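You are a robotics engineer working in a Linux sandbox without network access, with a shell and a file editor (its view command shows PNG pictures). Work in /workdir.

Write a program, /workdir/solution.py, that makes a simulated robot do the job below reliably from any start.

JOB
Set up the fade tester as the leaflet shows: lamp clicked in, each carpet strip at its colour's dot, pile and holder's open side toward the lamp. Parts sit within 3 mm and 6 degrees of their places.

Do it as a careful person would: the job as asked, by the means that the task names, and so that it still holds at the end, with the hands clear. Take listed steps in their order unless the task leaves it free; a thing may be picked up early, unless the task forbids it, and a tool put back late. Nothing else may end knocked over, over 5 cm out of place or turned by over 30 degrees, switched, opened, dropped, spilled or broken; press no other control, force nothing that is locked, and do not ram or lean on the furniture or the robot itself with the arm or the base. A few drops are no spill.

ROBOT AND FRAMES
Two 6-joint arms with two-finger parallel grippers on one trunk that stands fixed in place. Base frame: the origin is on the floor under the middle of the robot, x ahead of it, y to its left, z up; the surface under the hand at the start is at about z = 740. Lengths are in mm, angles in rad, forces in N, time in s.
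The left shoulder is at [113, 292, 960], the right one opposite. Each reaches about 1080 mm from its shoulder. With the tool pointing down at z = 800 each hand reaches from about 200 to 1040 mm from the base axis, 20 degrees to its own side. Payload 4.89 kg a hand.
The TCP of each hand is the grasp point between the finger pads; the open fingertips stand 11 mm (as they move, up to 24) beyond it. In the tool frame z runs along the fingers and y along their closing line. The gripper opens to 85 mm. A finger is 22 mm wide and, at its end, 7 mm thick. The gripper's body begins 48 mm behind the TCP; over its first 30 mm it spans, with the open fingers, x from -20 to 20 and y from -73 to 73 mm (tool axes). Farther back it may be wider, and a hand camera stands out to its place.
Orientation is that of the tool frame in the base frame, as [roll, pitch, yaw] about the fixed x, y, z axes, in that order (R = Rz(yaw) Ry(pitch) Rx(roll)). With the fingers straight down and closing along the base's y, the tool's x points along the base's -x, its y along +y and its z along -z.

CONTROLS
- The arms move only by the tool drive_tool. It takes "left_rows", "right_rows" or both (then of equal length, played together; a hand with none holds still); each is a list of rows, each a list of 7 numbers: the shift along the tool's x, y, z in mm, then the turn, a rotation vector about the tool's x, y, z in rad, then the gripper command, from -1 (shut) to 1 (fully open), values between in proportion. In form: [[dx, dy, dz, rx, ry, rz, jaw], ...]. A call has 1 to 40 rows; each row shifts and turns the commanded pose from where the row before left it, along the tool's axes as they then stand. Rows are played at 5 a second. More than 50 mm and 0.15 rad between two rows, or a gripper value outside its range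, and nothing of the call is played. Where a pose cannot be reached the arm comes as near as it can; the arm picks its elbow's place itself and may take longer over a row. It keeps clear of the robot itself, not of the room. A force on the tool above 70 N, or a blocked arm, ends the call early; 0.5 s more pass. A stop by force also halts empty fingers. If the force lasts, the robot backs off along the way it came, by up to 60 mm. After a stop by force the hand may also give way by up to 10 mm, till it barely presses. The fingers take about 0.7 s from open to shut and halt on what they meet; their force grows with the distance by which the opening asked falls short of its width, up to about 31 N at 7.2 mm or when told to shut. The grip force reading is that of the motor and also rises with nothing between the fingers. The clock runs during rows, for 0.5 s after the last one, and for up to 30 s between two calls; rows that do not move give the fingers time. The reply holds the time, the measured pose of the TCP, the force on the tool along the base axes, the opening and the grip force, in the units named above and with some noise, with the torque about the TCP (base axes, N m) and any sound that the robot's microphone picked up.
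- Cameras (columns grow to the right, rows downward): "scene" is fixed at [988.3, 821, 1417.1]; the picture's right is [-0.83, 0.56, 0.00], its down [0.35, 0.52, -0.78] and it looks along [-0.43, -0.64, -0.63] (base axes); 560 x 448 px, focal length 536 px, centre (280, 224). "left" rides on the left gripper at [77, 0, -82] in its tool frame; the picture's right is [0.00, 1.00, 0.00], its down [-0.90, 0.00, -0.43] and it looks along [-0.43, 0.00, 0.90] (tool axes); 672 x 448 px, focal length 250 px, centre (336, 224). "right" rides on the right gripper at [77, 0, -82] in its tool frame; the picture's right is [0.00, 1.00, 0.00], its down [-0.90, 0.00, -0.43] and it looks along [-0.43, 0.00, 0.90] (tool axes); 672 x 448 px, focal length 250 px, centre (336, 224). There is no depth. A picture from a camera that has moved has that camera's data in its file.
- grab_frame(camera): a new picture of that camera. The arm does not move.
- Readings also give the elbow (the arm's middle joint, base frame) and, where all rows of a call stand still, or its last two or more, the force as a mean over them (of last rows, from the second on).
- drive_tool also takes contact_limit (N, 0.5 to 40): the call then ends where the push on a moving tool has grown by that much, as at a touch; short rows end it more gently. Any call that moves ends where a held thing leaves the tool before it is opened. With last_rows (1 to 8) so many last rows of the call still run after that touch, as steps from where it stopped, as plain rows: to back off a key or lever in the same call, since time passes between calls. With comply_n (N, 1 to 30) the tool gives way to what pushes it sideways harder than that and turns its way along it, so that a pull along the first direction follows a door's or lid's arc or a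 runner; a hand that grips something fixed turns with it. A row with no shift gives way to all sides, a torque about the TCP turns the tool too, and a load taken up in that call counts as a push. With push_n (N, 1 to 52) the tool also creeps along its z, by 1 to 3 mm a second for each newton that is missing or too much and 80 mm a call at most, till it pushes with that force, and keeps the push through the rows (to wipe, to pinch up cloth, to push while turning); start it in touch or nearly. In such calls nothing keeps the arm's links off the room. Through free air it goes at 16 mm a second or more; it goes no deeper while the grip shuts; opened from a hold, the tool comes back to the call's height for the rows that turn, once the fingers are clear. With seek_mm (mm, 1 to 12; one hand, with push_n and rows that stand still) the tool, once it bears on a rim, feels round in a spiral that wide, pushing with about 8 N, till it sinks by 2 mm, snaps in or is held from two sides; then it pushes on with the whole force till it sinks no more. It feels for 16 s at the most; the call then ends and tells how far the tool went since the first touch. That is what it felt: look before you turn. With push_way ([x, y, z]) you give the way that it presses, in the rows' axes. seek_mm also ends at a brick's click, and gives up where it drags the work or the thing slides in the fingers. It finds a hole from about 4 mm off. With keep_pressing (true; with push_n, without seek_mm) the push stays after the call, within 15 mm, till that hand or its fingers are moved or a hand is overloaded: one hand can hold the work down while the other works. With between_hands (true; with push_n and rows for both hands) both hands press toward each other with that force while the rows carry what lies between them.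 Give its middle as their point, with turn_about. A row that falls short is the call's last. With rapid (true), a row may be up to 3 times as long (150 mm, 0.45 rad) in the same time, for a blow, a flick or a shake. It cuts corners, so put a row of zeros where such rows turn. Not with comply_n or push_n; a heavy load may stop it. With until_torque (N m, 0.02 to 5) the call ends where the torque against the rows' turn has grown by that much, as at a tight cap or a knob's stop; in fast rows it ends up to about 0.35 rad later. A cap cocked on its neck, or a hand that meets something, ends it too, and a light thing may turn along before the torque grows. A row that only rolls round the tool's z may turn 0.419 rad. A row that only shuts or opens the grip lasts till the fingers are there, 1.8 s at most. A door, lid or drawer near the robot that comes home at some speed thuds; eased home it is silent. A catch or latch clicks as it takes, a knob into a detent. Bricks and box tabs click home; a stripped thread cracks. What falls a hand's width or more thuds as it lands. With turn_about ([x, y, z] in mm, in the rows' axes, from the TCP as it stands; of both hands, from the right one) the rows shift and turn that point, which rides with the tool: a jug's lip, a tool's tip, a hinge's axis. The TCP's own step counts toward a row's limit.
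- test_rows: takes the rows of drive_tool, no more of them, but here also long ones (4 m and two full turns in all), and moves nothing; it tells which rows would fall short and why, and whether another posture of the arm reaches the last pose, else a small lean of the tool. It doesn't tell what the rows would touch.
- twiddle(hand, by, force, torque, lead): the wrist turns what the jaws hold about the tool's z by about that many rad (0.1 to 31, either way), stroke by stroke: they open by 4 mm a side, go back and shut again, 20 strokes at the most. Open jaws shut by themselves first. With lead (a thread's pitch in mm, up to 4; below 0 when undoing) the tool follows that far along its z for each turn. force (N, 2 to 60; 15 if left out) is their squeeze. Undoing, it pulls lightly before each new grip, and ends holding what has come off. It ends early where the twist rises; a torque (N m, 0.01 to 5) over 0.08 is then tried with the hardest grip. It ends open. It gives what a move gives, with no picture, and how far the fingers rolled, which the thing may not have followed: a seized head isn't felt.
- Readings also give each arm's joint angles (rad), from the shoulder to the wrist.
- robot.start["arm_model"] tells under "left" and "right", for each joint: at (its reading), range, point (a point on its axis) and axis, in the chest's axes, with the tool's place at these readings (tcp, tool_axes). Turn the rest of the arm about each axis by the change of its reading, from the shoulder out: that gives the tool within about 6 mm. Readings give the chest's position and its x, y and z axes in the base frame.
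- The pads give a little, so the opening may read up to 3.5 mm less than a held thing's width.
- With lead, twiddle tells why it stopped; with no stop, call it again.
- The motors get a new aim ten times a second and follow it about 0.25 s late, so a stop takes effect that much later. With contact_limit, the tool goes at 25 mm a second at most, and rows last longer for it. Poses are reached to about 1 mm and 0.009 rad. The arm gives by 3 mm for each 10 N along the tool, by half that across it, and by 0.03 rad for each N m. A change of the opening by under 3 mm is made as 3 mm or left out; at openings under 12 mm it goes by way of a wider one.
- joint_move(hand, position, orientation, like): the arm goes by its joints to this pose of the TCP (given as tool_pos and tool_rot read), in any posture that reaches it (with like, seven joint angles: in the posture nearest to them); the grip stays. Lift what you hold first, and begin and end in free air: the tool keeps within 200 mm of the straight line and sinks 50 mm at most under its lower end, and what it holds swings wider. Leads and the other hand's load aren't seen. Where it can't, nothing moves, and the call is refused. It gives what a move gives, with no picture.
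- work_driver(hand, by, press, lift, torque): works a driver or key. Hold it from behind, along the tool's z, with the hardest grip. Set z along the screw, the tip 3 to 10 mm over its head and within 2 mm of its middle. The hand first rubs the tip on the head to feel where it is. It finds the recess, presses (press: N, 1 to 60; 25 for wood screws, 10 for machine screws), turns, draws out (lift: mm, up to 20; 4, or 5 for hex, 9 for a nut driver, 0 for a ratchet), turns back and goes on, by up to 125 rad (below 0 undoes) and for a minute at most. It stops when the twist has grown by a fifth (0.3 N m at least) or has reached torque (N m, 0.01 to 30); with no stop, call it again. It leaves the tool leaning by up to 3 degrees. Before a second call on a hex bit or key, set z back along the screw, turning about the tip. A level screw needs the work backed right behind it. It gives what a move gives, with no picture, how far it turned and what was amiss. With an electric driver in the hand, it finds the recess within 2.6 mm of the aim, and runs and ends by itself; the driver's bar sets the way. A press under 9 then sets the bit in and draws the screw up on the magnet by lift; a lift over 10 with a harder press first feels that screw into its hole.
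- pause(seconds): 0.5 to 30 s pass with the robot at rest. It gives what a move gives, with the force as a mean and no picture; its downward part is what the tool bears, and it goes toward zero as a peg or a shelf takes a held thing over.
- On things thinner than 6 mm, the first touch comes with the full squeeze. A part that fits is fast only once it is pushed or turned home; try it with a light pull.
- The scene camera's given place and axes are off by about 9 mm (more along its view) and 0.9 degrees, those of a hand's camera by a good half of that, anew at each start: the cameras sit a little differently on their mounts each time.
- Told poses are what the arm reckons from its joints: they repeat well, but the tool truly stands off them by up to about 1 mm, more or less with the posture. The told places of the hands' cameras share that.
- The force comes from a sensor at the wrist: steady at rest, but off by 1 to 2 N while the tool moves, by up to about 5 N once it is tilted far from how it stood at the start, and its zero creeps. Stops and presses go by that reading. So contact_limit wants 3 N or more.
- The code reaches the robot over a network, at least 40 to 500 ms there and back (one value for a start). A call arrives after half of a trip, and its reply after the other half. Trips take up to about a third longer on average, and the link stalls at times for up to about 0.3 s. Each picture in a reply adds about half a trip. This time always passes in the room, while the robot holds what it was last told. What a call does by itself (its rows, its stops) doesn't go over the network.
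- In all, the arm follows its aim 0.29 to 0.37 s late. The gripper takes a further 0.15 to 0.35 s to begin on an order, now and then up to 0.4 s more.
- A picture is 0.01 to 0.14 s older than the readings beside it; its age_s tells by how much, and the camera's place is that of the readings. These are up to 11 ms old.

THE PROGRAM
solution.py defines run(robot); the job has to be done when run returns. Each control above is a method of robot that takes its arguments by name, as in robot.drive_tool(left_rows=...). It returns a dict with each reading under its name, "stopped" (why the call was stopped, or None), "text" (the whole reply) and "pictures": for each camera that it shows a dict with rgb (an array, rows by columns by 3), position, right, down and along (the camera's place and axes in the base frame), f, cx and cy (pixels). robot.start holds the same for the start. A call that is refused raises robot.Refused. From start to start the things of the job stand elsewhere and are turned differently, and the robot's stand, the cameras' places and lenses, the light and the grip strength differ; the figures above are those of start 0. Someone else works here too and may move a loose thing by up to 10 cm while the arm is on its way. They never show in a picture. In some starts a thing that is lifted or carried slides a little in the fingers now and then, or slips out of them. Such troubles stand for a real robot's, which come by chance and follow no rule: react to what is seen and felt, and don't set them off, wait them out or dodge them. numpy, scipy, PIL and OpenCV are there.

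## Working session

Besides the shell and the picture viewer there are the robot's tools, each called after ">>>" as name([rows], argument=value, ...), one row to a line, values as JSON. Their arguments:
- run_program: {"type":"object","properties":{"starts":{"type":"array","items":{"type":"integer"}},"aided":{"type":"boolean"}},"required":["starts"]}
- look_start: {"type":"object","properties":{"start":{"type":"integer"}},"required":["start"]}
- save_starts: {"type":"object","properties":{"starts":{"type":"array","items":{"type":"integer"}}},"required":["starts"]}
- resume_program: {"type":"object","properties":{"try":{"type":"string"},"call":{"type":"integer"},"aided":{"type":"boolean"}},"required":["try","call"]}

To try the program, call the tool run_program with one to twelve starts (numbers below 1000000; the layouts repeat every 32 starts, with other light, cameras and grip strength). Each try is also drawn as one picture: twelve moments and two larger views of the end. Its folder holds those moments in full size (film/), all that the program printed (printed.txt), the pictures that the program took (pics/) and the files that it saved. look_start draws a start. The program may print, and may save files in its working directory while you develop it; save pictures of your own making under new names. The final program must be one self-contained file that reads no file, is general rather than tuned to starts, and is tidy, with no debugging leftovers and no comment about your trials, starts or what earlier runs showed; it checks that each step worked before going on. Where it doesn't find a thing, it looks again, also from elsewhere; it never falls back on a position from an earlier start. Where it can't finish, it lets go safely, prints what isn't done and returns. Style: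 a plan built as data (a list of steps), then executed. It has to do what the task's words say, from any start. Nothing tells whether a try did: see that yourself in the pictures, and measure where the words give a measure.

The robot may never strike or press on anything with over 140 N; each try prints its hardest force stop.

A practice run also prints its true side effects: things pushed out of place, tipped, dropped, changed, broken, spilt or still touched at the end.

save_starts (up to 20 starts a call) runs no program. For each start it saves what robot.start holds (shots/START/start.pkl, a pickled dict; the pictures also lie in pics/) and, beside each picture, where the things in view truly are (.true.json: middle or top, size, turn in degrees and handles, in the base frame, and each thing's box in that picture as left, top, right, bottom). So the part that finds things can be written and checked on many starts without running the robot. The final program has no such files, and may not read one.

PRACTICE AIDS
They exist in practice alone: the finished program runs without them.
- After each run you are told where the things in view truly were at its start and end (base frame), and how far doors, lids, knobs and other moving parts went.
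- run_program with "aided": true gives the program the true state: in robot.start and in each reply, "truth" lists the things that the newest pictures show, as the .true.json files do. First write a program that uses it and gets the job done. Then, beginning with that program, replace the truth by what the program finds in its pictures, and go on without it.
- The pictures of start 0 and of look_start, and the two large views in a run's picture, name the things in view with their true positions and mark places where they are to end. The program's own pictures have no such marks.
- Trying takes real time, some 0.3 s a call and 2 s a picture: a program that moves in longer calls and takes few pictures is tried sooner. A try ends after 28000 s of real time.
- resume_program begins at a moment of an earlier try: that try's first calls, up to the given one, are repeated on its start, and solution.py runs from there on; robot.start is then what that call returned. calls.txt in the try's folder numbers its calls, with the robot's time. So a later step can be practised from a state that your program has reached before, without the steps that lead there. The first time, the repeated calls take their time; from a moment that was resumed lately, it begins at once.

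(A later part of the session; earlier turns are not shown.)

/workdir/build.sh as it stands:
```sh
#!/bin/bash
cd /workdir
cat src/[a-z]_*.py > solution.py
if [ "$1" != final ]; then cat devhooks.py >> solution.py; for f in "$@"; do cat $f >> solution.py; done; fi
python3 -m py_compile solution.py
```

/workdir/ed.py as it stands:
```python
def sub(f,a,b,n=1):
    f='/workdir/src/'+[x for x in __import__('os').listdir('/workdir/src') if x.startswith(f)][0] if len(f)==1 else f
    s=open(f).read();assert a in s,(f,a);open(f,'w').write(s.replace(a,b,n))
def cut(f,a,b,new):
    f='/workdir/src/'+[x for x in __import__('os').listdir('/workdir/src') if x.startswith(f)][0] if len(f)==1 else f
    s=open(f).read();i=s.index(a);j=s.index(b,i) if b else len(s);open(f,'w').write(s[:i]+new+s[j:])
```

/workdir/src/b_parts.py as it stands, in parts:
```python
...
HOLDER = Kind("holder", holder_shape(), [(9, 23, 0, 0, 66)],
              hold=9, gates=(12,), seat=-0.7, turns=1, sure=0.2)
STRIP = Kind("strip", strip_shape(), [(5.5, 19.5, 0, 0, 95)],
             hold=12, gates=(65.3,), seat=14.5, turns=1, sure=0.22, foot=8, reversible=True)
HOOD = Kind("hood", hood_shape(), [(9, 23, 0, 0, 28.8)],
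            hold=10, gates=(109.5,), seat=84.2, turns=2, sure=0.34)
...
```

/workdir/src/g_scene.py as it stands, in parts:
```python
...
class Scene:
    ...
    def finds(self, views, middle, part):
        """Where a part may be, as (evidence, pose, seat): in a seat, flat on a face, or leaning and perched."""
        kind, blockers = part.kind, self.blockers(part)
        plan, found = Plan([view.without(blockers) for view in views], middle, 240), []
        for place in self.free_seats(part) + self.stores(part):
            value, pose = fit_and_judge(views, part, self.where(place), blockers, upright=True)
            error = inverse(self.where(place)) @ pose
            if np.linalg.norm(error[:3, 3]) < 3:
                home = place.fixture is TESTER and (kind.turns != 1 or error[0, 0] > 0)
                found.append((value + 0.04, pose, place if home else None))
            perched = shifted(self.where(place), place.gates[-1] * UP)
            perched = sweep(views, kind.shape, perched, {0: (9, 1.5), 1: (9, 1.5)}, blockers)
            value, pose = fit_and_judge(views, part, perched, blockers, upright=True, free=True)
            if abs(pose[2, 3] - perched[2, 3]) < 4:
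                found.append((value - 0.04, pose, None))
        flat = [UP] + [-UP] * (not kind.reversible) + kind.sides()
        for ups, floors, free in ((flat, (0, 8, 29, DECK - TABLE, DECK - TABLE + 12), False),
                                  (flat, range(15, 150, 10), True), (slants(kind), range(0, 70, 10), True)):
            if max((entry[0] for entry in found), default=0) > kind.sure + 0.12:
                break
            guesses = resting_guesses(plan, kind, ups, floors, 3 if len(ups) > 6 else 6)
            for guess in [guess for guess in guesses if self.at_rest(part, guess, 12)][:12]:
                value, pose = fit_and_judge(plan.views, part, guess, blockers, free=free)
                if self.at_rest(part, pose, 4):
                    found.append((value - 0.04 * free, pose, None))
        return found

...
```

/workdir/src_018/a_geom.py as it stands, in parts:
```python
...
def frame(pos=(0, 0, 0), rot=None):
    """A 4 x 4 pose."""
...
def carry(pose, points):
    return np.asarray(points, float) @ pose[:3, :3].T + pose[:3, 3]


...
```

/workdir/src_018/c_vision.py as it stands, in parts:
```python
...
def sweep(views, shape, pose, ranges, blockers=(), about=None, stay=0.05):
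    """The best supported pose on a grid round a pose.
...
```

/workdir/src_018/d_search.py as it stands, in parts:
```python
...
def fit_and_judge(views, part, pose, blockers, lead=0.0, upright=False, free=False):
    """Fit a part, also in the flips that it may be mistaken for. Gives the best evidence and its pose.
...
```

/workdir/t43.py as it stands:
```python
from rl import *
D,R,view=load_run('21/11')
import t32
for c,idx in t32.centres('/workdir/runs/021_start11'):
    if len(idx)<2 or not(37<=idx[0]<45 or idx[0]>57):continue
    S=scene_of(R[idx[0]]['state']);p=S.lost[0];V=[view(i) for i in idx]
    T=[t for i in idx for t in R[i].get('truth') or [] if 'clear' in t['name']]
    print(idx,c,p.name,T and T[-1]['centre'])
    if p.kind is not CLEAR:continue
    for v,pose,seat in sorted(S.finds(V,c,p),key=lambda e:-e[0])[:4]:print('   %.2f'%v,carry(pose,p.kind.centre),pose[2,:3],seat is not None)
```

View /workdir/view/ov.png

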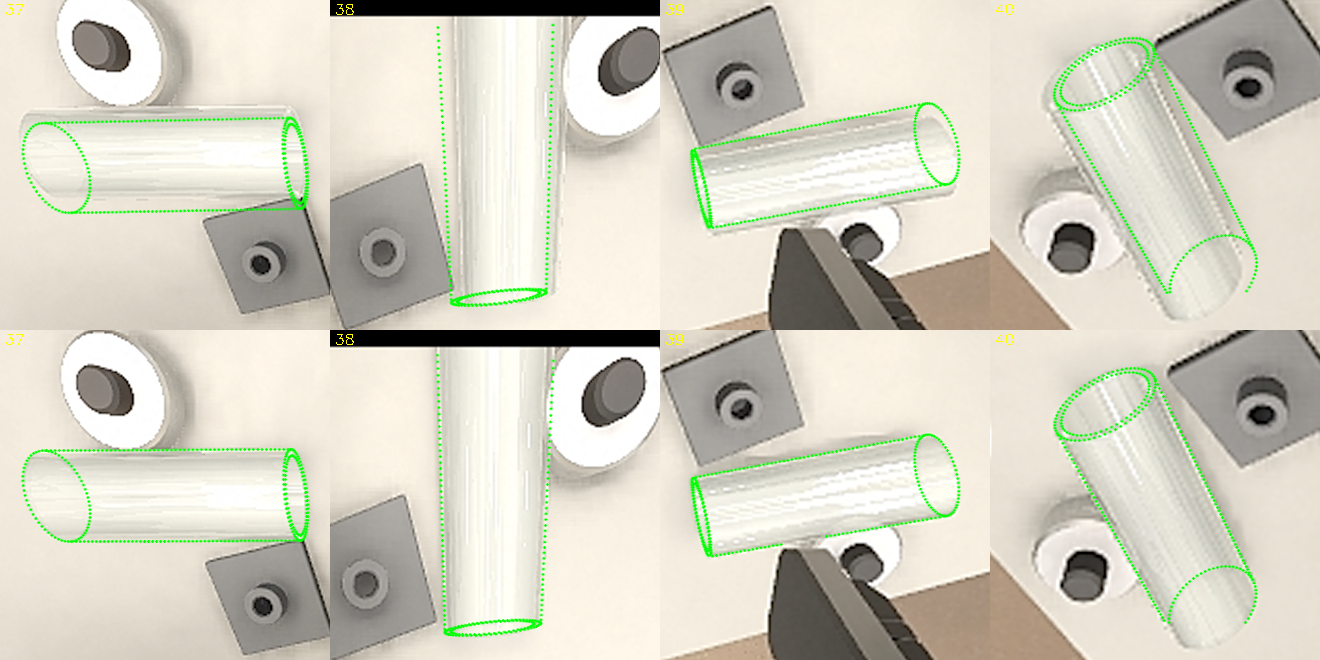

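```bash
cd /workdir && cat > /tmp/p9.py <<'EOF'
import sys;sys.path.insert(0,'/workdir')
from ed import *
sub('g','''                value, pose = fit_and_judge(plan.views, part, guess, blockers, free=free)
''','''                guess = sweep(plan.views, kind.shape, guess, {0: (9, 1), 1: (9, 1), 5: (0.08, 0.04)}, blockers,
                              frame(carry(guess, kind.centre)), stay=0.02)
                value, pose = fit_and_judge(plan.views, part, guess, blockers, free=free)
''')
EOF
python3 /tmp/p9.py && ./build.sh && python3 t43.py | head -10; (python3 t32.py 17/3 21/1 21/14 > /tmp/a.txt 2>&1 & python3 t32.py 18/4 19/0 20/5 20/7 > /tmp/b.txt 2>&1; wait); cat /tmp/a.txt /tmp/b.txt
```

```text
[37, 38, 39, 40] [ 536.82 -171.05  972.15] clear sleeve [421.0, -59.0, 762.0]
   0.26 [420.81 -59.29 761.5 ] [ 1.  0. -0.] False
   0.26 [420.82 -59.39 761.63] [ 1. -0. -0.] False
   0.22 [420.79 -59.23 761.29] [ 1.  0. -0.] False
   0.22 [420.79 -59.24 761.3 ] [ 1.  0. -0.] False
[41, 42, 43, 44] [ 536.82 -171.05  972.15] clear sleeve [421.0, -59.0, 762.0]
   0.24 [420.75 -59.19 761.28] [ 1. -0. -0.] False
   0.23 [420.69 -59.18 761.18] [ 1.  0. -0.] False
   0.20 [420.59 -59.03 760.67] [ 1. -0.  0.] False
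   0.20 [420.6  -59.02 760.64] [ 1. -0.  0.] False
17/3 17 holder  [709.86 330.19 749.23] up [-1.  0. -0.] ev 0.46 980 masked 0.46 err 0.3 cpu 19
17/3 17 holder  [798.31 338.26 772.  ] up [-0. -0.  1.] ev 0.36 795 masked 0.36 err 1.7 cpu 19
17/3 25 holder  [988.83 126.18 748.92] up [ 1.  0. -0.] ev 0.41 749 masked 0.41 err 0.3 cpu 19
17/3 25 holder  [986.88 212.02 749.09] up [ 1. -0.  0.] ev 0.39 756 masked 0.39 err 1.0 cpu 19
17/3 47 red strip  [833.23 135.8  795.39] up [-0. -0.  1.] ev 0.45 850 masked 0.34 err 1.2 cpu 2
17/3 55 blue strip  [745.93 202.03 817.44] up [-0. -0.  1.] ev 0.52 1071 masked 0.47 err 1.1 cpu 9
17/3 59 blue strip  [745.99 202.11 817.6 ] up [-0. -0.  1.] ev 0.47 1112 masked 0.40 err 1.3 cpu 9
21/1 17 lamp tube  [733.68 -70.97 791.44] up [1. 0. 0.] ev 0.40 809 masked 0.36 err 2.0 cpu 5
21/1 28 amber sleeve  [700.4    5.3  796.71] up [ 1.  0. -0.] ev 0.39 787 masked 0.36 err 2.0 cpu 13
21/1 37 clear sleeve  [ 600.77 -246.68  761.69] up [ 1.  0. -0.] ev 0.34 883 masked 0.33 err 1.6 cpu 30
21/1 37 hood  [ 573.5  -302.42  754.14] up [ 0. -0.  1.] ev 0.46 423 masked 0.46 err 0.8 cpu 30
21/1 42 hood  [ 518.02 -249.47  754.94] up [0. 0. 1.] ev 0.54 680 masked 0.54 err 2.1 cpu 4
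21/1 53 lamp lid  [ 495.7  -135.39  755.86] up [-0. -0.  1.] ev 0.51 1063 masked 0.51 err 1.8 cpu 6
21/14 17 lamp tube  [739.62  38.94 846.93] up [0. 0. 1.] ev 0.45 726 masked 0.31 err 0.6 cpu 1
21/14 25 amber sleeve  [ 585.52 -131.2   794.52] up [0. 0. 1.] ev 0.37 824 masked 0.37 err 0.7 cpu 3
21/14 34 clear sleeve  [ 727.14 -178.22  801.57] up [0. 0. 1.] ev 0.37 1161 masked 0.36 err 0.5 cpu 3
21/14 43 lamp lid  [668.7  284.58 756.3 ] up [-0.  0.  1.] ev 0.45 823 masked 0.45 err 1.0 cpu 6
18/4 17 holder  [782.73 275.72 772.75] up [ 0. -0.  1.] ev 0.40 1068 masked 0.39 err 0.8 cpu 9
18/4 22 holder  [905.22 338.32 772.66] up [ 0. -0.  1.] ev 0.38 1018 masked 0.38 err 1.4 cpu 8
18/4 30 holder  [840.29 248.6  772.43] up [0. 0. 1.] ev 0.36 985 masked 0.35 err 1.7 cpu 10
18/4 38 holder  [892.76 211.72 772.68] up [ 0. -0.  1.] ev 0.36 1099 masked 0.36 err 0.8 cpu 9
18/4 49 red strip  [787.51 152.06 817.46] up [-0.  0.  1.] ev 0.46 978 masked 0.36 err 1.3 cpu 7
18/4 57 blue strip  [709.21 240.28 817.67] up [-0.  0.  1.] ev 0.47 1120 masked 0.38 err 1.5 cpu 3
18/4 65 green strip  [831.64 118.16 795.57] up [-0. -0.  1.] ev 0.40 849 masked 0.34 err 1.4 cpu 4
18/4 73 yellow strip  [754.94 268.9  765.42] up [0.91 0.24 0.33] ev 0.43 989 masked 0.38 err 1.0 cpu 44
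18/4 81 hood  [558.96  -1.55 754.42] up [-0. -0. -1.] ev 0.43 436 masked 0.43 err 1.5 cpu 27
18/4 86 hood  [514.56 151.65 749.35] up [ 1.  0. -0.] ev 0.49 761 masked 0.49 err 0.9 cpu 5
18/4 91 hood  [ 636.83 -185.21  749.41] up [-1.  0.  0.] ev 0.49 659 masked 0.49 err 0.9 cpu 6
18/4 96 hood LOST [666.13  17.   929.24] up [ 0.02 -0.    1.  ] ev -0.00 535 masked 0.00 err 136.3 cpu 27
18/4 100 hood LOST [666.13  17.   929.24] up [ 0.02 -0.    1.  ] ev 0.01 535 masked 0.00 err 136.3 cpu 28
18/4 119 hood  [559.11  -1.58 754.22] up [-0. -0. -1.] ev 0.41 772 masked 0.41 err 1.4 cpu 28
18/4 124 hood  [558.9   -1.56 754.49] up [-0. -0. -1.] ev 0.46 726 masked 0.46 err 1.5 cpu 30
18/4 129 hood  [559.06  -1.6  754.36] up [-0. -0. -1.] ev 0.41 776 masked 0.41 err 1.4 cpu 28
19/0 17 lamp tube  [642.69  31.36 790.83] up [ 1. -0. -0.] ev 0.39 749 masked 0.33 err 1.7 cpu 14
19/0 22 lamp tube  [643.7   40.19 790.43] up [1. 0. 0.] ev 0.39 799 masked 0.39 err 1.4 cpu 5
19/0 27 lamp tube  [639.8   37.81 790.54] up [ 1. -0.  0.] ev 0.39 820 masked 0.39 err 1.2 cpu 5
19/0 32 lamp tube  [600.17  40.73 791.32] up [1. 0. 0.] ev 0.39 822 masked 0.36 err 2.1 cpu 6
19/0 37 lamp tube  [600.31  40.71 791.38] up [ 1. -0.  0.] ev 0.38 821 masked 0.36 err 2.2 cpu 5
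19/0 42 lamp tube  [599.95  40.54 790.4 ] up [ 1. -0. -0.] ev 0.40 816 masked 0.39 err 1.9 cpu 5
19/0 47 lamp tube  [600.29  40.71 791.19] up [ 1. -0. -0.] ev 0.37 818 masked 0.35 err 2.2 cpu 5
19/0 53 amber sleeve  [593.68 114.43 796.72] up [ 1. -0.  0.] ev 0.45 806 masked 0.41 err 1.6 cpu 4
19/0 62 clear sleeve  [ 561.44 -132.69  801.55] up [0. 0. 1.] ev 0.32 1180 masked 0.31 err 2.0 cpu 4
19/0 67 clear sleeve  [ 560.94 -130.67  802.11] up [ 0. -0.  1.] ev 0.43 1180 masked 0.41 err 1.6 cpu 4
19/0 76 lamp lid  [488.27 216.48 756.01] up [-0. -0.  1.] ev 0.46 806 masked 0.46 err 0.5 cpu 4
20/5 17 lamp tube  [585.17 -42.24 747.32] up [ 1.  0. -0.] ev 0.31 647 masked 0.31 err 1.4 cpu 19
20/7 17 lamp tube  [392.12 -35.81 757.9 ] up [ 0.99  0.   -0.14] ev 0.39 776 masked 0.39 err 2.4 cpu 11
```

```bash
cd /workdir && cp src/*.py src_018/ && cat > x_e.py <<'EOF'

PLAN=[s for s in PLAN if s.kind in (HOLDER,STRIP,HOOD,None)]
_ROWS=8;_SEED=3;_P=0.7
EOF
./build.sh x_drop.py x_e.py
```

```text
(no output)
```

>>> run_program(starts=[7,22], aided=true)

```text
start 7: the program ran to its end; ended at 1156 s after 457 calls; force stops 0; side effects: none; picture: runs/022_start7/film.png
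truly, at the start (base frame, mm): strip holder middle [966.0, -20.0, 773.0], turned 176.0 degrees; red fade strip middle [785.0, -279.0, 795.0], turned -179.0 degrees; black hood middle [421.0, -1.0, 754.0], turned -82.0 degrees; strip holder middle [897.0, -157.0, 773.0], turned 166.0 degrees; blue fade strip middle [783.0, -163.0, 795.0], turned -179.0 degrees; black hood middle [629.0, -52.0, 754.0], turned -178.0 degrees; strip holder middle [940.0, -109.0, 773.0], turned -17.0 degrees; green fade strip middle [785.0, -337.0, 795.0], turned -179.0 degrees; black hood middle [358.0, -158.0, 754.0], turned -162.0 degrees; strip holder middle [922.0, -280.0, 773.0], turned -32.0 degrees; yellow fade strip middle [784.0, -221.0, 795.0], turned -179.0 degrees; black hood middle [369.0, -234.0, 754.0], turned 99.0 degrees; amber filter sleeve middle [437.0, -196.0, 795.0], turned 179.0 degrees; clear filter sleeve middle [430.0, -279.0, 802.0], turned -105.0 degrees; lamp lid middle [787.0, -65.0, 756.0], turned -179.0 degrees; lamp tube middle [435.0, -78.0, 800.0], turned 170.0 degrees
truly, at the end (base frame, mm): strip holder middle [555.0, -241.0, 816.0], turned 135.0 degrees; red fade strip middle [746.0, -255.0, 763.0], turned -90.0 degrees; black hood middle [555.0, -241.0, 882.0], turned -45.0 degrees; strip holder middle [645.0, -241.0, 816.0], turned -135.0 degrees; blue fade strip middle [647.0, -150.0, 846.0], turned -45.0 degrees; black hood middle [605.0, 0.0, 749.0], turned 117.0 degrees; strip holder middle [555.0, -150.0, 816.0], turned 45.0 degrees; green fade strip middle [554.0, -150.0, 846.0], turned 45.0 degrees; black hood middle [647.0, -151.0, 882.0], turned -46.0 degrees; strip holder middle [646.0, -150.0, 816.0], turned -45.0 degrees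; yellow fade strip middle [555.0, -241.0, 846.0], turned 135.0 degrees; black hood middle [554.0, -150.0, 882.0], turned 45.0 degrees; amber filter sleeve middle [437.0, -196.0, 795.0], turned 179.0 degrees; clear filter sleeve middle [430.0, -279.0, 802.0], turned -105.0 degrees; lamp lid middle [787.0, -65.0, 756.0], turned -179.0 degrees; lamp tube middle [435.0, -78.0, 800.0], turned 170.0 degrees
At the holder at the green dot: the holder slipped out of the fingers.
At the strip at the red dot: the red strip slipped out of the fingers.
At the strip at the red dot: there is no free way for the left arm.
At the strip at the blue dot: there is no free way for the left arm.
At the strip at the green dot: there is no free way for the left arm.
GIVE UP the strip at the red dot there is no free way for the left arm
At the strip at the blue dot: the blue strip slipped out of the fingers.
At the strip at the blue dot: the blue strip is not as it was.
At the strip at the blue dot: the blue strip did not stay in its place.
At the strip at the green dot: the green strip slipped out of the fingers.
At the hood at the blue dot: the hood slipped out of the fingers.
At the hood at the green dot: the hood slipped out of the fingers.
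At the hood at the green dot: the hood slipped out of the fingers.
At the hood at the yellow dot: the hood slipped out of the fingers.
The fade tester is set up.

start 22: the program ran to its end; ended at 1939 s after 685 calls; force stops 0; side effects: none; picture: runs/022_start22/film.png
truly, at the start (base frame, mm): strip holder middle [707.0, 298.0, 773.0], turned 138.0 degrees; red fade strip middle [891.0, 137.0, 795.0], turned -106.0 degrees; black hood middle [326.0, -73.0, 754.0], turned 67.0 degrees; strip holder middle [836.0, 372.0, 773.0], turned -77.0 degrees; blue fade strip middle [779.0, 168.0, 795.0], turned -106.0 degrees; black hood middle [560.0, -123.0, 754.0], turned 128.0 degrees; strip holder middle [895.0, 304.0, 773.0], turned -173.0 degrees; green fade strip middle [947.0, 121.0, 795.0], turned -106.0 degrees; black hood middle [689.0, -148.0, 754.0], turned -131.0 degrees; strip holder middle [959.0, 261.0, 773.0], turned 58.0 degrees; yellow fade strip middle [835.0, 153.0, 795.0], turned -106.0 degrees; black hood middle [448.0, 51.0, 754.0], turned 25.0 degrees; amber filter sleeve middle [518.0, -31.0, 795.0], turned -146.0 degrees; clear filter sleeve middle [607.0, -169.0, 802.0], turned -130.0 degrees; lamp lid middle [585.0, 207.0, 756.0], turned 83.0 degrees; lamp tube middle [454.0, -65.0, 800.0], turned -147.0 degrees
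truly, at the end (base frame, mm): strip holder middle [732.0, 39.0, 816.0], turned -90.0 degrees; red fade strip middle [732.0, 39.0, 846.0], turned 90.0 degrees; black hood middle [732.0, 39.0, 882.0], turned 90.0 degrees; strip holder middle [605.0, 39.0, 816.0], turned 90.0 degrees; blue fade strip middle [668.0, 103.0, 846.0], turned 0.0 degrees; black hood middle [668.0, -25.0, 882.0], turned 2.0 degrees; strip holder middle [668.0, 103.0, 816.0], turned 0.0 degrees; green fade strip middle [604.0, 39.0, 846.0], turned 90.0 degrees; black hood middle [668.0, 103.0, 882.0], turned 180.0 degrees; strip holder middle [668.0, -25.0, 816.0], turned -179.0 degrees; yellow fade strip middle [667.0, -25.0, 846.0], turned -179.0 degrees; black hood middle [605.0, 38.0, 882.0], turned 90.0 degrees; amber filter sleeve middle [518.0, -31.0, 795.0], turned -146.0 degrees; clear filter sleeve middle [609.0, -170.0, 802.0], turned -130.0 degrees; lamp lid middle [585.0, 207.0, 756.0], turned 83.0 degrees; lamp tube middle [454.0, -65.0, 800.0], turned -147.0 degrees
At the holder at the blue dot: the holder slipped out of the fingers.
At the holder at the green dot: the holder slipped out of the fingers.
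At the holder at the green dot: the holder slipped out of the fingers.
At the holder at the yellow dot: the fingers missed the holder.
At the holder at the yellow dot: the holder is not as it was.
At the holder at the yellow dot: the fingers missed the holder.
At the holder at the yellow dot: the holder does not go in.
At the strip at the red dot: the red strip slipped out of the fingers.
At the strip at the red dot: the red strip is not as it was.
At the strip at the red dot: the fingers missed the red strip.
At the strip at the blue dot: the blue strip slipped out of the fingers.
At the strip at the green dot: the green strip slipped out of the fingers.
At the strip at the red dot: the fingers missed the red strip.
At the strip at the red dot: the red strip has slid too far in the fingers.
At the strip at the red dot: the red strip slipped out of the fingers.
At the hood at the red dot: the hood slipped out of the fingers.
At the hood at the green dot: the hood slipped out of the fingers.
At the hood at the yellow dot: the hood slipped out of the fingers.
The fade tester is set up.
```

```bash
cd /workdir; ls; wc -l src/*; cat runs/022_start7/printed.txt | tail -40; wc -l runs/022_start7/log.txt
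```

```text
__pycache__
build.sh
dev.py
devhooks.py
e1.py
e2.py
e3.py
e4.py
e5.py
e6.py
ed.py
ex1.py
ex2.py
ex3.py
fake.py
good_012.py
layouts.pkl
leaf.pkl
lib0.py
mc1.txt
mc2.txt
mc3.txt
mc_1.pkl
mc_2.pkl
mc_3.pkl
mont.py
o1.txt
o17.txt
o17a.txt
o17b.txt
o2.txt
old_h_job.txt
ov.py
ovz.py
p_c.pkl
p_t.pkl
pics
rl.py
runs
shots
solution.py
src
src_015
src_018
start0
t1.py
t10.py
t11.py
t12.py
t13.py
t14.py
t15.py
t16.py
t17.py
t18.py
t19.py
t2.py
t20.py
t21.py
t22.py
t23.py
t24.py
t25.py
t26.py
t27.py
t28.py
t29.py
t3.py
t30.py
t31.py
t32.py
t33.py
t34.py
t35.py
t36.py
t37.py
t38.py
t39.py
t4.py
t40.py
t41.py
t42.py
t43.py
t44.py
t5.py
t6.py
t7.py
t8.py
t9.py
tab.py
view
x_a.py
x_b.py
x_c.py
x_d.py
x_drop.py
x_e.py
x_retry.py
x_survey.py
x_tr.py
   197 src/a_geom.py
   223 src/b_parts.py
   192 src/c_vision.py
   238 src/d_search.py
   222 src/e_arm.py
   257 src/f_room.py
   275 src/g_scene.py
   489 src/h_job.py
  2093 total
At the holder at the green dot: the holder slipped out of the fingers.
At the strip at the red dot: the red strip slipped out of the fingers.
At the strip at the red dot: there is no free way for the left arm.
At the strip at the blue dot: there is no free way for the left arm.
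At the strip at the green dot: there is no free way for the left arm.
GIVE UP the strip at the red dot there is no free way for the left arm
At the strip at the blue dot: the blue strip slipped out of the fingers.
At the strip at the blue dot: the blue strip is not as it was.
At the strip at the blue dot: the blue strip did not stay in its place.
At the strip at the green dot: the green strip slipped out of the fingers.
At the hood at the blue dot: the hood slipped out of the fingers.
At the hood at the green dot: the hood slipped out of the fingers.
At the hood at the green dot: the hood slipped out of the fingers.
At the hood at the yellow dot: the hood slipped out of the fingers.
The fade tester is set up.
460 runs/022_start7/log.txt
```

```bash
cd /workdir; cat src/a_geom.py src/b_parts.py
```

```text
import contextlib
import copy
import functools
import itertools
import math
from collections import Counter, namedtuple

import cv2
import numpy as np
from scipy.optimize import linear_sum_assignment
from scipy.spatial import Delaunay
from scipy.spatial.transform import Rotation

# ---------------------------------------------------------------- frames

TABLE = 740.0
UP = np.array([0.0, 0.0, 1.0])
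HANDS = ("left", "right")


def frame(pos=(0, 0, 0), rot=None):
    """A 4 x 4 pose."""
    pose = np.eye(4)
    pose[:3, 3] = pos
    if rot is not None:
        pose[:3, :3] = rot
    return pose


def spin(vector):
    return cv2.Rodrigues(np.asarray(vector, float))[0]


def spin_of(rot):
    return Rotation.from_matrix(rot).as_rotvec()


def nudge(six):
    """The pose made of a shift and a rotation vector."""
    return frame(six[:3], spin(six[3:]))


def standing(x, y, yaw=0.0, z=TABLE):
    return frame((x, y, z), spin((0, 0, yaw)))


def turned(x=0.0, y=0.0, z=0.0):
    return frame(rot=spin((x, y, z)))


def inverse(pose):
    return np.linalg.inv(pose)


def carry(pose, points):
    return np.asarray(points, float) @ pose[:3, :3].T + pose[:3, 3]


def shifted(pose, by):
    return frame(pose[:3, 3] + by, pose[:3, :3])


def yaw_of(pose):
    return math.atan2(pose[1, 0], pose[0, 0])


def wrap(angle):
    return (angle + math.pi) % (2 * math.pi) - math.pi


def unit(vector):
    return vector / np.maximum(np.linalg.norm(vector, axis=-1, keepdims=True), 1e-9)


def cross(a, b):
    return np.array([a[1] * b[2] - a[2] * b[1], a[2] * b[0] - a[0] * b[2], a[0] * b[1] - a[1] * b[0]])


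def heading(angle):
    return np.array([math.cos(angle), math.sin(angle), 0.0])


def apart(a, b):
    """Level distance between two poses."""
    return float(np.linalg.norm(a[:2, 3] - b[:2, 3]))


# ---------------------------------------------------------------- shapes

class Shape:
    """Solids and the edges that a camera can see on them, in the thing's own frame."""

    def __init__(self, step=2.5, sheer=False):
        self.step, self.sheer = step, sheer
        self.points = np.zeros((0, 3))
        self.tangents = np.zeros((0, 3))
        self.flanks, self.boxes, self.drums = [], [], []

    def add(self, points, tangents):
        self.points = np.vstack([self.points, points])
        self.tangents = np.vstack([self.tangents, np.broadcast_to(tangents, points.shape)])
        return self

    def _shares(self, length):
        count = max(2, int(length / self.step + 0.37))
        return ((np.arange(count) + 0.7) / (count + 0.4))[:, None]

    def line(self, a, b):
        a, b = np.array(a, float), np.array(b, float)
        return self.add(a + self._shares(np.linalg.norm(b - a)) * (b - a), unit(b - a))

    def loop(self, corners, z):
        for a, b in zip(corners, [*corners[1:], corners[0]]):
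            self.line((*a, z), (*b, z))
        return self

    def posts(self, corners, z0, z1):
        for corner in corners:
            self.line((*corner, z0), (*corner, z1))
        return self

    def circle(self, radius, z, centre=(0, 0)):
        count = max(12, int(2 * math.pi * radius / self.step + 0.37))
        angle = np.arange(count) * 2 * math.pi / count
        out = np.column_stack([np.cos(angle), np.sin(angle), 0 * angle])
        return self.add(radius * out + (*centre, z), np.cross(UP, out))

    def flank(self, radius, z0, z1):
        """The two outlines of a cylinder, which depend on where it is seen from."""
        self.flanks.append((radius, z0 + self._shares(z1 - z0) * (z1 - z0)))
        return self

    def box(self, low, high):
        self.boxes.append((np.minimum(low, high).astype(float), np.maximum(low, high).astype(float)))
        return self

    def drum(self, radius, z0, z1):
        self.drums.append((radius, z0, z1))
        return self

    def edges(self, eye):
        """The points and tangents of the edges that the shape itself does not hide from an eye."""
        points, tangents = [self.points], [self.tangents]
        towards, far = math.atan2(eye[1], eye[0]), math.hypot(eye[0], eye[1])
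        for radius, heights in self.flanks:
            half = math.acos(min(1.0, radius / max(far, 1e-6)))
            for side in (-half, half):
                points.append(radius * heading(towards + side) + heights * UP)
                tangents.append(np.tile(UP, (len(heights), 1)))
        points, tangents = np.vstack(points), np.vstack(tangents)
        keep = self.sheer | ~self.hides(eye, points, -0.15)
        return points[keep], tangents[keep]

    def hides(self, eye, points, grow):
        """Which of the points lie behind one of the solids."""
        ray = points - eye
        ray = np.where(np.abs(ray) < 1e-9, 1e-9, ray)
        hidden = np.zeros(len(points), bool)
        for low, high in self.boxes:
            a, b = (low - grow - eye) / ray, (high + grow - eye) / ray
            enter, leave = np.minimum(a, b).max(1), np.maximum(a, b).min(1)
            hidden |= (enter < leave) & (enter < 1) & (leave > 0)
        for radius, z0, z1 in self.drums:
            square = (ray[:, :2] ** 2).sum(1)
            middle = -(ray[:, :2] @ eye[:2]) / square
            spread = middle ** 2 - (eye[:2] @ eye[:2] - (radius + grow) ** 2) / square
            half = np.sqrt(np.maximum(spread, 0))
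            a, b = (z0 - grow - eye[2]) / ray[:, 2], (z1 + grow - eye[2]) / ray[:, 2]
            enter = np.maximum(middle - half, np.minimum(a, b))
            leave = np.minimum(middle + half, np.maximum(a, b))
            hidden |= (enter < leave) & (enter < 1) & (leave > 0)
        return hidden


def rectangle(half_x, half_y, x=0.0, y=0.0):
    return [(x - half_x, y - half_y), (x + half_x, y - half_y),
            (x + half_x, y + half_y), (x - half_x, y + half_y)]


def fingertip(gap):
    """How far the fingertips stand beyond the TCP at an opening."""
    return math.sqrt(57.5 ** 2 - (gap / 2 - 5.7) ** 2) - 33.0


def gripper_shape(gap):
    """The gripper in the tool frame, as it blocks the view."""
    shape, tip, half = Shape(), fingertip(gap), gap / 2
    shape.box((-21, -40, -140), (21, 40, -46)).box((-33, -33, -140), (33, 33, -66))
    for side in (-1, 1):
        shape.box((-11, side * half, tip - 38), (11, side * (half + 8), tip))
        shape.box((-14, side * half, tip - 60), (14, side * (half + 18), tip - 28))
        shape.box((-20, side * (half / 2 - 4), -80), (20, side * (half + 12), -42))
        shape.box((-20, side * (0.8 * half + 5), -42), (20, side * (half + 12), tip - 40))
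        shape.box((-14, side * half, -80), (14, side * (half + 34), tip - 44))
    return shape


# ---------------------------------------------------------------- the tester and its parts
# A part's frame has its origin in the middle of its foot and z up. On the tester its x points
# away from the lamp, so a holder's open side and a strip's pile face along -x.

DECK = TABLE + 43.7
SLOT_RADIUS, DOT_RADIUS = 64.05, 88.45
HUES = {"red": 3.0, "blue": 230.0, "green": 100.0, "yellow": 42.0}
RACK_PLACES = (-87, -29, 29, 87)
LEAFLET_SLOPE = math.radians(60.2)


def tester_shape():
    shape = Shape(3.1).circle(99.6, 0)
    for quarter in range(4):
        out = heading(quarter * math.pi / 2)
        middle, across = SLOT_RADIUS * out, np.cross(UP, out)
        shape.circle(9.5, 0.2, DOT_RADIUS * out[:2])
        for half_x, half_y in ((12.6, 26.6), (9.8, 23.85)):
            corners = [(middle + x * out + y * across)[:2] for x, y in rectangle(half_x, half_y)]
            shape.loop(corners, 12).loop(corners, 0)
        for side in (-1, 1):
            far = middle + side * (12.6 * out + 26.6 * across) + 12 * UP
            shape.box(middle + side * (9.8 * out - 26.6 * across), far)
            shape.box(middle + side * (23.85 * across - 12.6 * out), far)
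    shape.circle(9.7, 22.3).circle(5.2, 22.3).circle(9.7, 9).flank(9.7, 9, 21).drum(9.7, 0, 22.3)
    shape.circle(18.45, 0).flank(18.45, 0, 6).drum(18.45, 0, 6).drum(15.5, 0, 9)
    return shape.drum(103, TABLE - DECK, -2)


def leaflet_shape():
    """The card in its own plane: x along its foot, y up its slope."""
    shape = Shape(12).loop(rectangle(209.5, 153, y=153), 0).line((0, 5, 0), (0, 276, 0))
    for y in (5, 99, 187, 276):
        shape.line((-201, y, 0), (201, y, 0))
    for x, start in ((-201, 5), (201, 5), (-100.5, 99), (100.5, 99)):
        shape.line((x, start, 0), (x, 276, 0))
    return shape.box((-209.5, 0, -3), (209.5, 306, 0))


def lamp_shape():
    shape = Shape(1.6).circle(6.3, 103).circle(7.5, 88).flank(7.5, 88, 102).flank(6.5, 27, 88)
    shape.circle(7.5, 27).flank(7.5, 13, 27).circle(7.5, 12).flank(4.5, 0, 12).circle(4.5, 0)
    return shape.drum(7.5, 88, 102).drum(6.3, 12, 103).drum(7.5, 12, 27).drum(4.5, 0, 12)


def rack_shape():
    shape = Shape(3).loop(rectangle(110, 37), 8).loop(rectangle(110, 37), 0).box((-110, -37, 0), (110, 37, 8))
    for x in RACK_PLACES:
        shape.loop(rectangle(9.45, 23.45, x), 29.2).loop(rectangle(6.8, 20.8, x), 29.2)
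        shape.box((x - 9.45, -23.45, 0), (x + 9.45, 23.45, 29.2))
    return shape


def sleeve_shape(outer, inner, height):
    shape = Shape(2.2, sheer=True).circle(outer, height).circle(inner, height).circle(outer, 0)
    return shape.flank(outer, 0, height).drum(outer, 0, height)


def lid_shape():
    shape = Shape(2.0).circle(8.8, 31.7).flank(9.85, 18.7, 30.7).circle(9.85, 18.7)
    shape.circle(23.9, 18.7).circle(26.1, 16.6).circle(25.9, 0).flank(26, 0, 16)
    return shape.drum(9.85, 0, 30.7).drum(25.9, 0, 16.6)


def holder_shape():
    half = [(9, 23), (-9, 23), (-9, 15.5), (-6.55, 15.5), (-6.55, 20.55), (6.55, 20.55)]
    shape = Shape(2.0).loop(half + [(x, -y) for x, y in half[::-1]], 66)
    shape.loop(rectangle(9, 23), 0).posts(rectangle(9, 23), 0, 66)
    shape.posts([(-9, 15.5), (-9, -15.5)], 14, 66).line((-9, -15.5, 14), (-9, 15.5, 14))
    shape.box((-9, -23, 0), (9, 23, 14)).box((6.55, -23, 0), (9, 23, 66))
    for side in (-1, 1):
        shape.box((-9, side * 23, 0), (9, side * 20.55, 66))
        shape.box((-9, side * 23, 0), (-6.55, side * 15.5, 66))
    return shape


def strip_shape():
    backing, pile = rectangle(1.45, 19.45, 4.05), [(2.6, -18.3), (-4.45, -18.3), (-4.45, 18.3), (2.6, 18.3)]
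    shape = Shape(2.0).loop(backing, 95).loop(backing, 0).posts(backing, 0, 95).posts(pile[1:3], 0.8, 94.2)
    for a, b in zip(pile, pile[1:]):
        shape.line((*a, 94.2), (*b, 94.2)).line((*a, 0.8), (*b, 0.8))
    return shape.box((2.6, -19.45, 0), (5.5, 19.45, 95)).box((-4.45, -18.3, 0.8), (2.6, 18.3, 94.2))


def hood_shape():
    corners = rectangle(8.95, 22.95)
    shape = Shape(2.0).loop(corners, 28.8).loop(corners, 25.6).loop(corners, 0).posts(corners, 0, 28.8)
    return shape.loop(rectangle(6.5, 20.5), 0).box((-8.95, -22.95, 0), (8.95, 22.95, 28.8))


# Solids are upright prisms with rounded corners: (half x, half y, rounding, bottom, top).

def tester_solids(pose):
    slots = [(pose @ turned(z=k * math.pi / 2) @ frame((SLOT_RADIUS, 0, 0)), 12.6, 26.6, 0, 0, 12) for k in range(4)]
    return [(pose, 0, 0, 104, -60, 0), (pose, 0, 0, 18.5, 0, 9), (pose, 0, 0, 9.7, 0, 22.3), *slots]


def rack_solids(pose):
    return [(pose, 110, 37, 0, 0, 8)] + [(pose @ frame((x, 0, 0)), 9.5, 23.5, 0, 0, 29) for x in RACK_PLACES]


def stand_solids(pose):
    return [(pose, 0, 0, 40, 0, 8), (pose, 0, 0, 10, 0, 20)]


def leaflet_solids(pose):
    """The card, and the wall that it stands before."""
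    wall = standing(pose[0, 3], pose[1, 3], yaw_of(pose)) @ frame((0, 330, 0))
    return [(pose @ frame((0, 153, 0)), 212, 156, 0, -25, 2), (wall, 2000, 100, 0, -100, 2000)]


TRUNK = [(frame(), 170, 540, 0, 0, 800), (frame(), 0, 0, 25, 0, 1700)]


class Kind:
    """What is known of a sort of part.

    hold: how far below its top the fingers pinch it; gates: heights over the deck at which its
    foot has to enter something; seat: where its foot ends; turns: in how many turns about its z it
    is alike (0 if round); sure: the evidence that it takes to believe in it; foot: its height over
    the table where it is kept; reversible: whether it is alike at both ends.
    """

    def __init__(self, name, shape, solids, hold, gates, seat, turns, sure, foot=0.0, reversible=False):
        self.name, self.shape, self.solids = name, shape, solids
        self.hold, self.gates, self.seat, self.turns = hold, gates, seat, turns
        self.sure, self.foot, self.reversible, self.round = sure, foot, reversible, turns == 0
        self.height = max(solid[4] for solid in solids)
        self.centre = self.height / 2 * UP
        hull = Shape(12)
        for half_x, half_y, radius, bottom, top in solids:
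            for z in np.linspace(bottom, top, 2 + int((top - bottom) // 30)):
                if radius:
                    hull.circle(radius, z)
                else:
                    corners = rectangle(half_x, half_y)
                    hull.loop(corners, z).add(np.array([(*corner, z) for corner in corners]), UP)
        self.hull = hull.points

    def flip(self, x=0, y=0, z=0):
        """Half turns about the part's middle."""
        return frame(self.centre) @ turned(*(math.pi * np.array([x, y, z]))) @ frame(-self.centre)

    def mistakes(self, upright):
        """The flips that leave the outline much as it is, yet matter."""
        flips = [self.flip(z=1)] * (self.turns == 1)
        if not (self.reversible or upright):
            flips += [self.flip(y=1)] + [self.flip(x=1)] * (self.turns == 1)
        return flips

    def alike(self, pose):
        """The poses in which a part stands just as it does in pose."""
        if self.round and abs(pose[2, 2]) < 0.97:
            pose = pose @ turned(z=math.atan2(pose[2, 1], pose[2, 0]))
        count = self.turns or 16
        ends = [pose] + [pose @ self.flip(x=1)] * self.reversible
        return [end @ turned(z=2 * math.pi * k / count) for end in ends for k in range(count) if end[2, 2] > -0.9
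                or not self.reversible]

    def resting(self, up, yaw, floor=TABLE):
        """The pose over the origin in which the part's direction up points up."""
        axis = cross(up, UP)
        axis = unit(axis) if np.linalg.norm(axis) > 1e-6 else np.array([1.0, 0.0, 0.0])
        pose = turned(z=yaw) @ turned(*(axis * math.acos(np.clip(up[2], -1, 1)))) @ frame(-self.centre)
        return shifted(pose, (floor - self.lowest(pose)) * UP)

    def sides(self):
        """The directions that point up when the part lies on a side."""
        return [heading(k * math.pi / 2) for k in {0: (0,), 1: (0, 2, 1, 3), 2: (0, 1)}[self.turns]]

    def lowest(self, pose):
        return float(carry(pose, self.hull)[:, 2].min())


LAMP = Kind("lamp tube", lamp_shape(), [(0, 0, 4.5, 0, 12), (0, 0, 7.5, 12, 103)],
            hold=10, gates=(22.3,), seat=10.8, turns=0, sure=0.22, foot=8)
AMBER = Kind("amber sleeve", sleeve_shape(13.4, 10.5, 110), [(0, 0, 13.5, 0, 110)],
             hold=16, gates=(114, 22.3), seat=9.3, turns=0, sure=0.24, reversible=True)
CLEAR = Kind("clear sleeve", sleeve_shape(22, 19.2, 125), [(0, 0, 22, 0, 125)],
             hold=16, gates=(119.3, 9), seat=0.0, turns=0, sure=0.19, reversible=True)
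LID = Kind("lamp lid", lid_shape(), [(0, 0, 26, 0, 18.7), (0, 0, 9.85, 18.7, 32)],
           hold=1.5, gates=(125,), seat=115.0, turns=0, sure=0.3)
HOLDER = Kind("holder", holder_shape(), [(9, 23, 0, 0, 66)],
              hold=9, gates=(12,), seat=-0.7, turns=1, sure=0.2)
STRIP = Kind("strip", strip_shape(), [(5.5, 19.5, 0, 0, 95)],
             hold=12, gates=(65.3,), seat=14.5, turns=1, sure=0.22, foot=8, reversible=True)
HOOD = Kind("hood", hood_shape(), [(9, 23, 0, 0, 28.8)],
            hold=10, gates=(109.5,), seat=84.2, turns=2, sure=0.34)
TESTER, LEAFLET, RACK = tester_shape(), leaflet_shape(), rack_shape()


class Part:
    """One of the things to be fitted.

    While it is lost, pose tells where it was last, and hunches where it may be. strayed: it has
    been lost at some time; confirmed: it was taken for lost, but found just where it had been.
    """

    def __init__(self, kind, pose, colour=None, lost=False):
        self.kind, self.pose, self.colour, self.lost = kind, pose, colour, lost
        self.seated, self.slot, self.hunches = False, None, []
        self.strayed = self.confirmed = False

    @property
    def name(self):
        return f"{self.colour} {self.kind.name}" if self.colour else self.kind.name

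    @property
    def middle(self):
        return carry(self.pose, self.kind.centre)

    @property
    def solids(self):
        return [(self.pose, *solid) for solid in self.kind.solids]

    @property
    def hunch(self):
        return max(self.hunches, key=lambda entry: entry[0], default=(0, None, None))

    def lose(self):
        self.lost = self.strayed = True
        self.seated, self.slot, self.hunches = False, None, []
```

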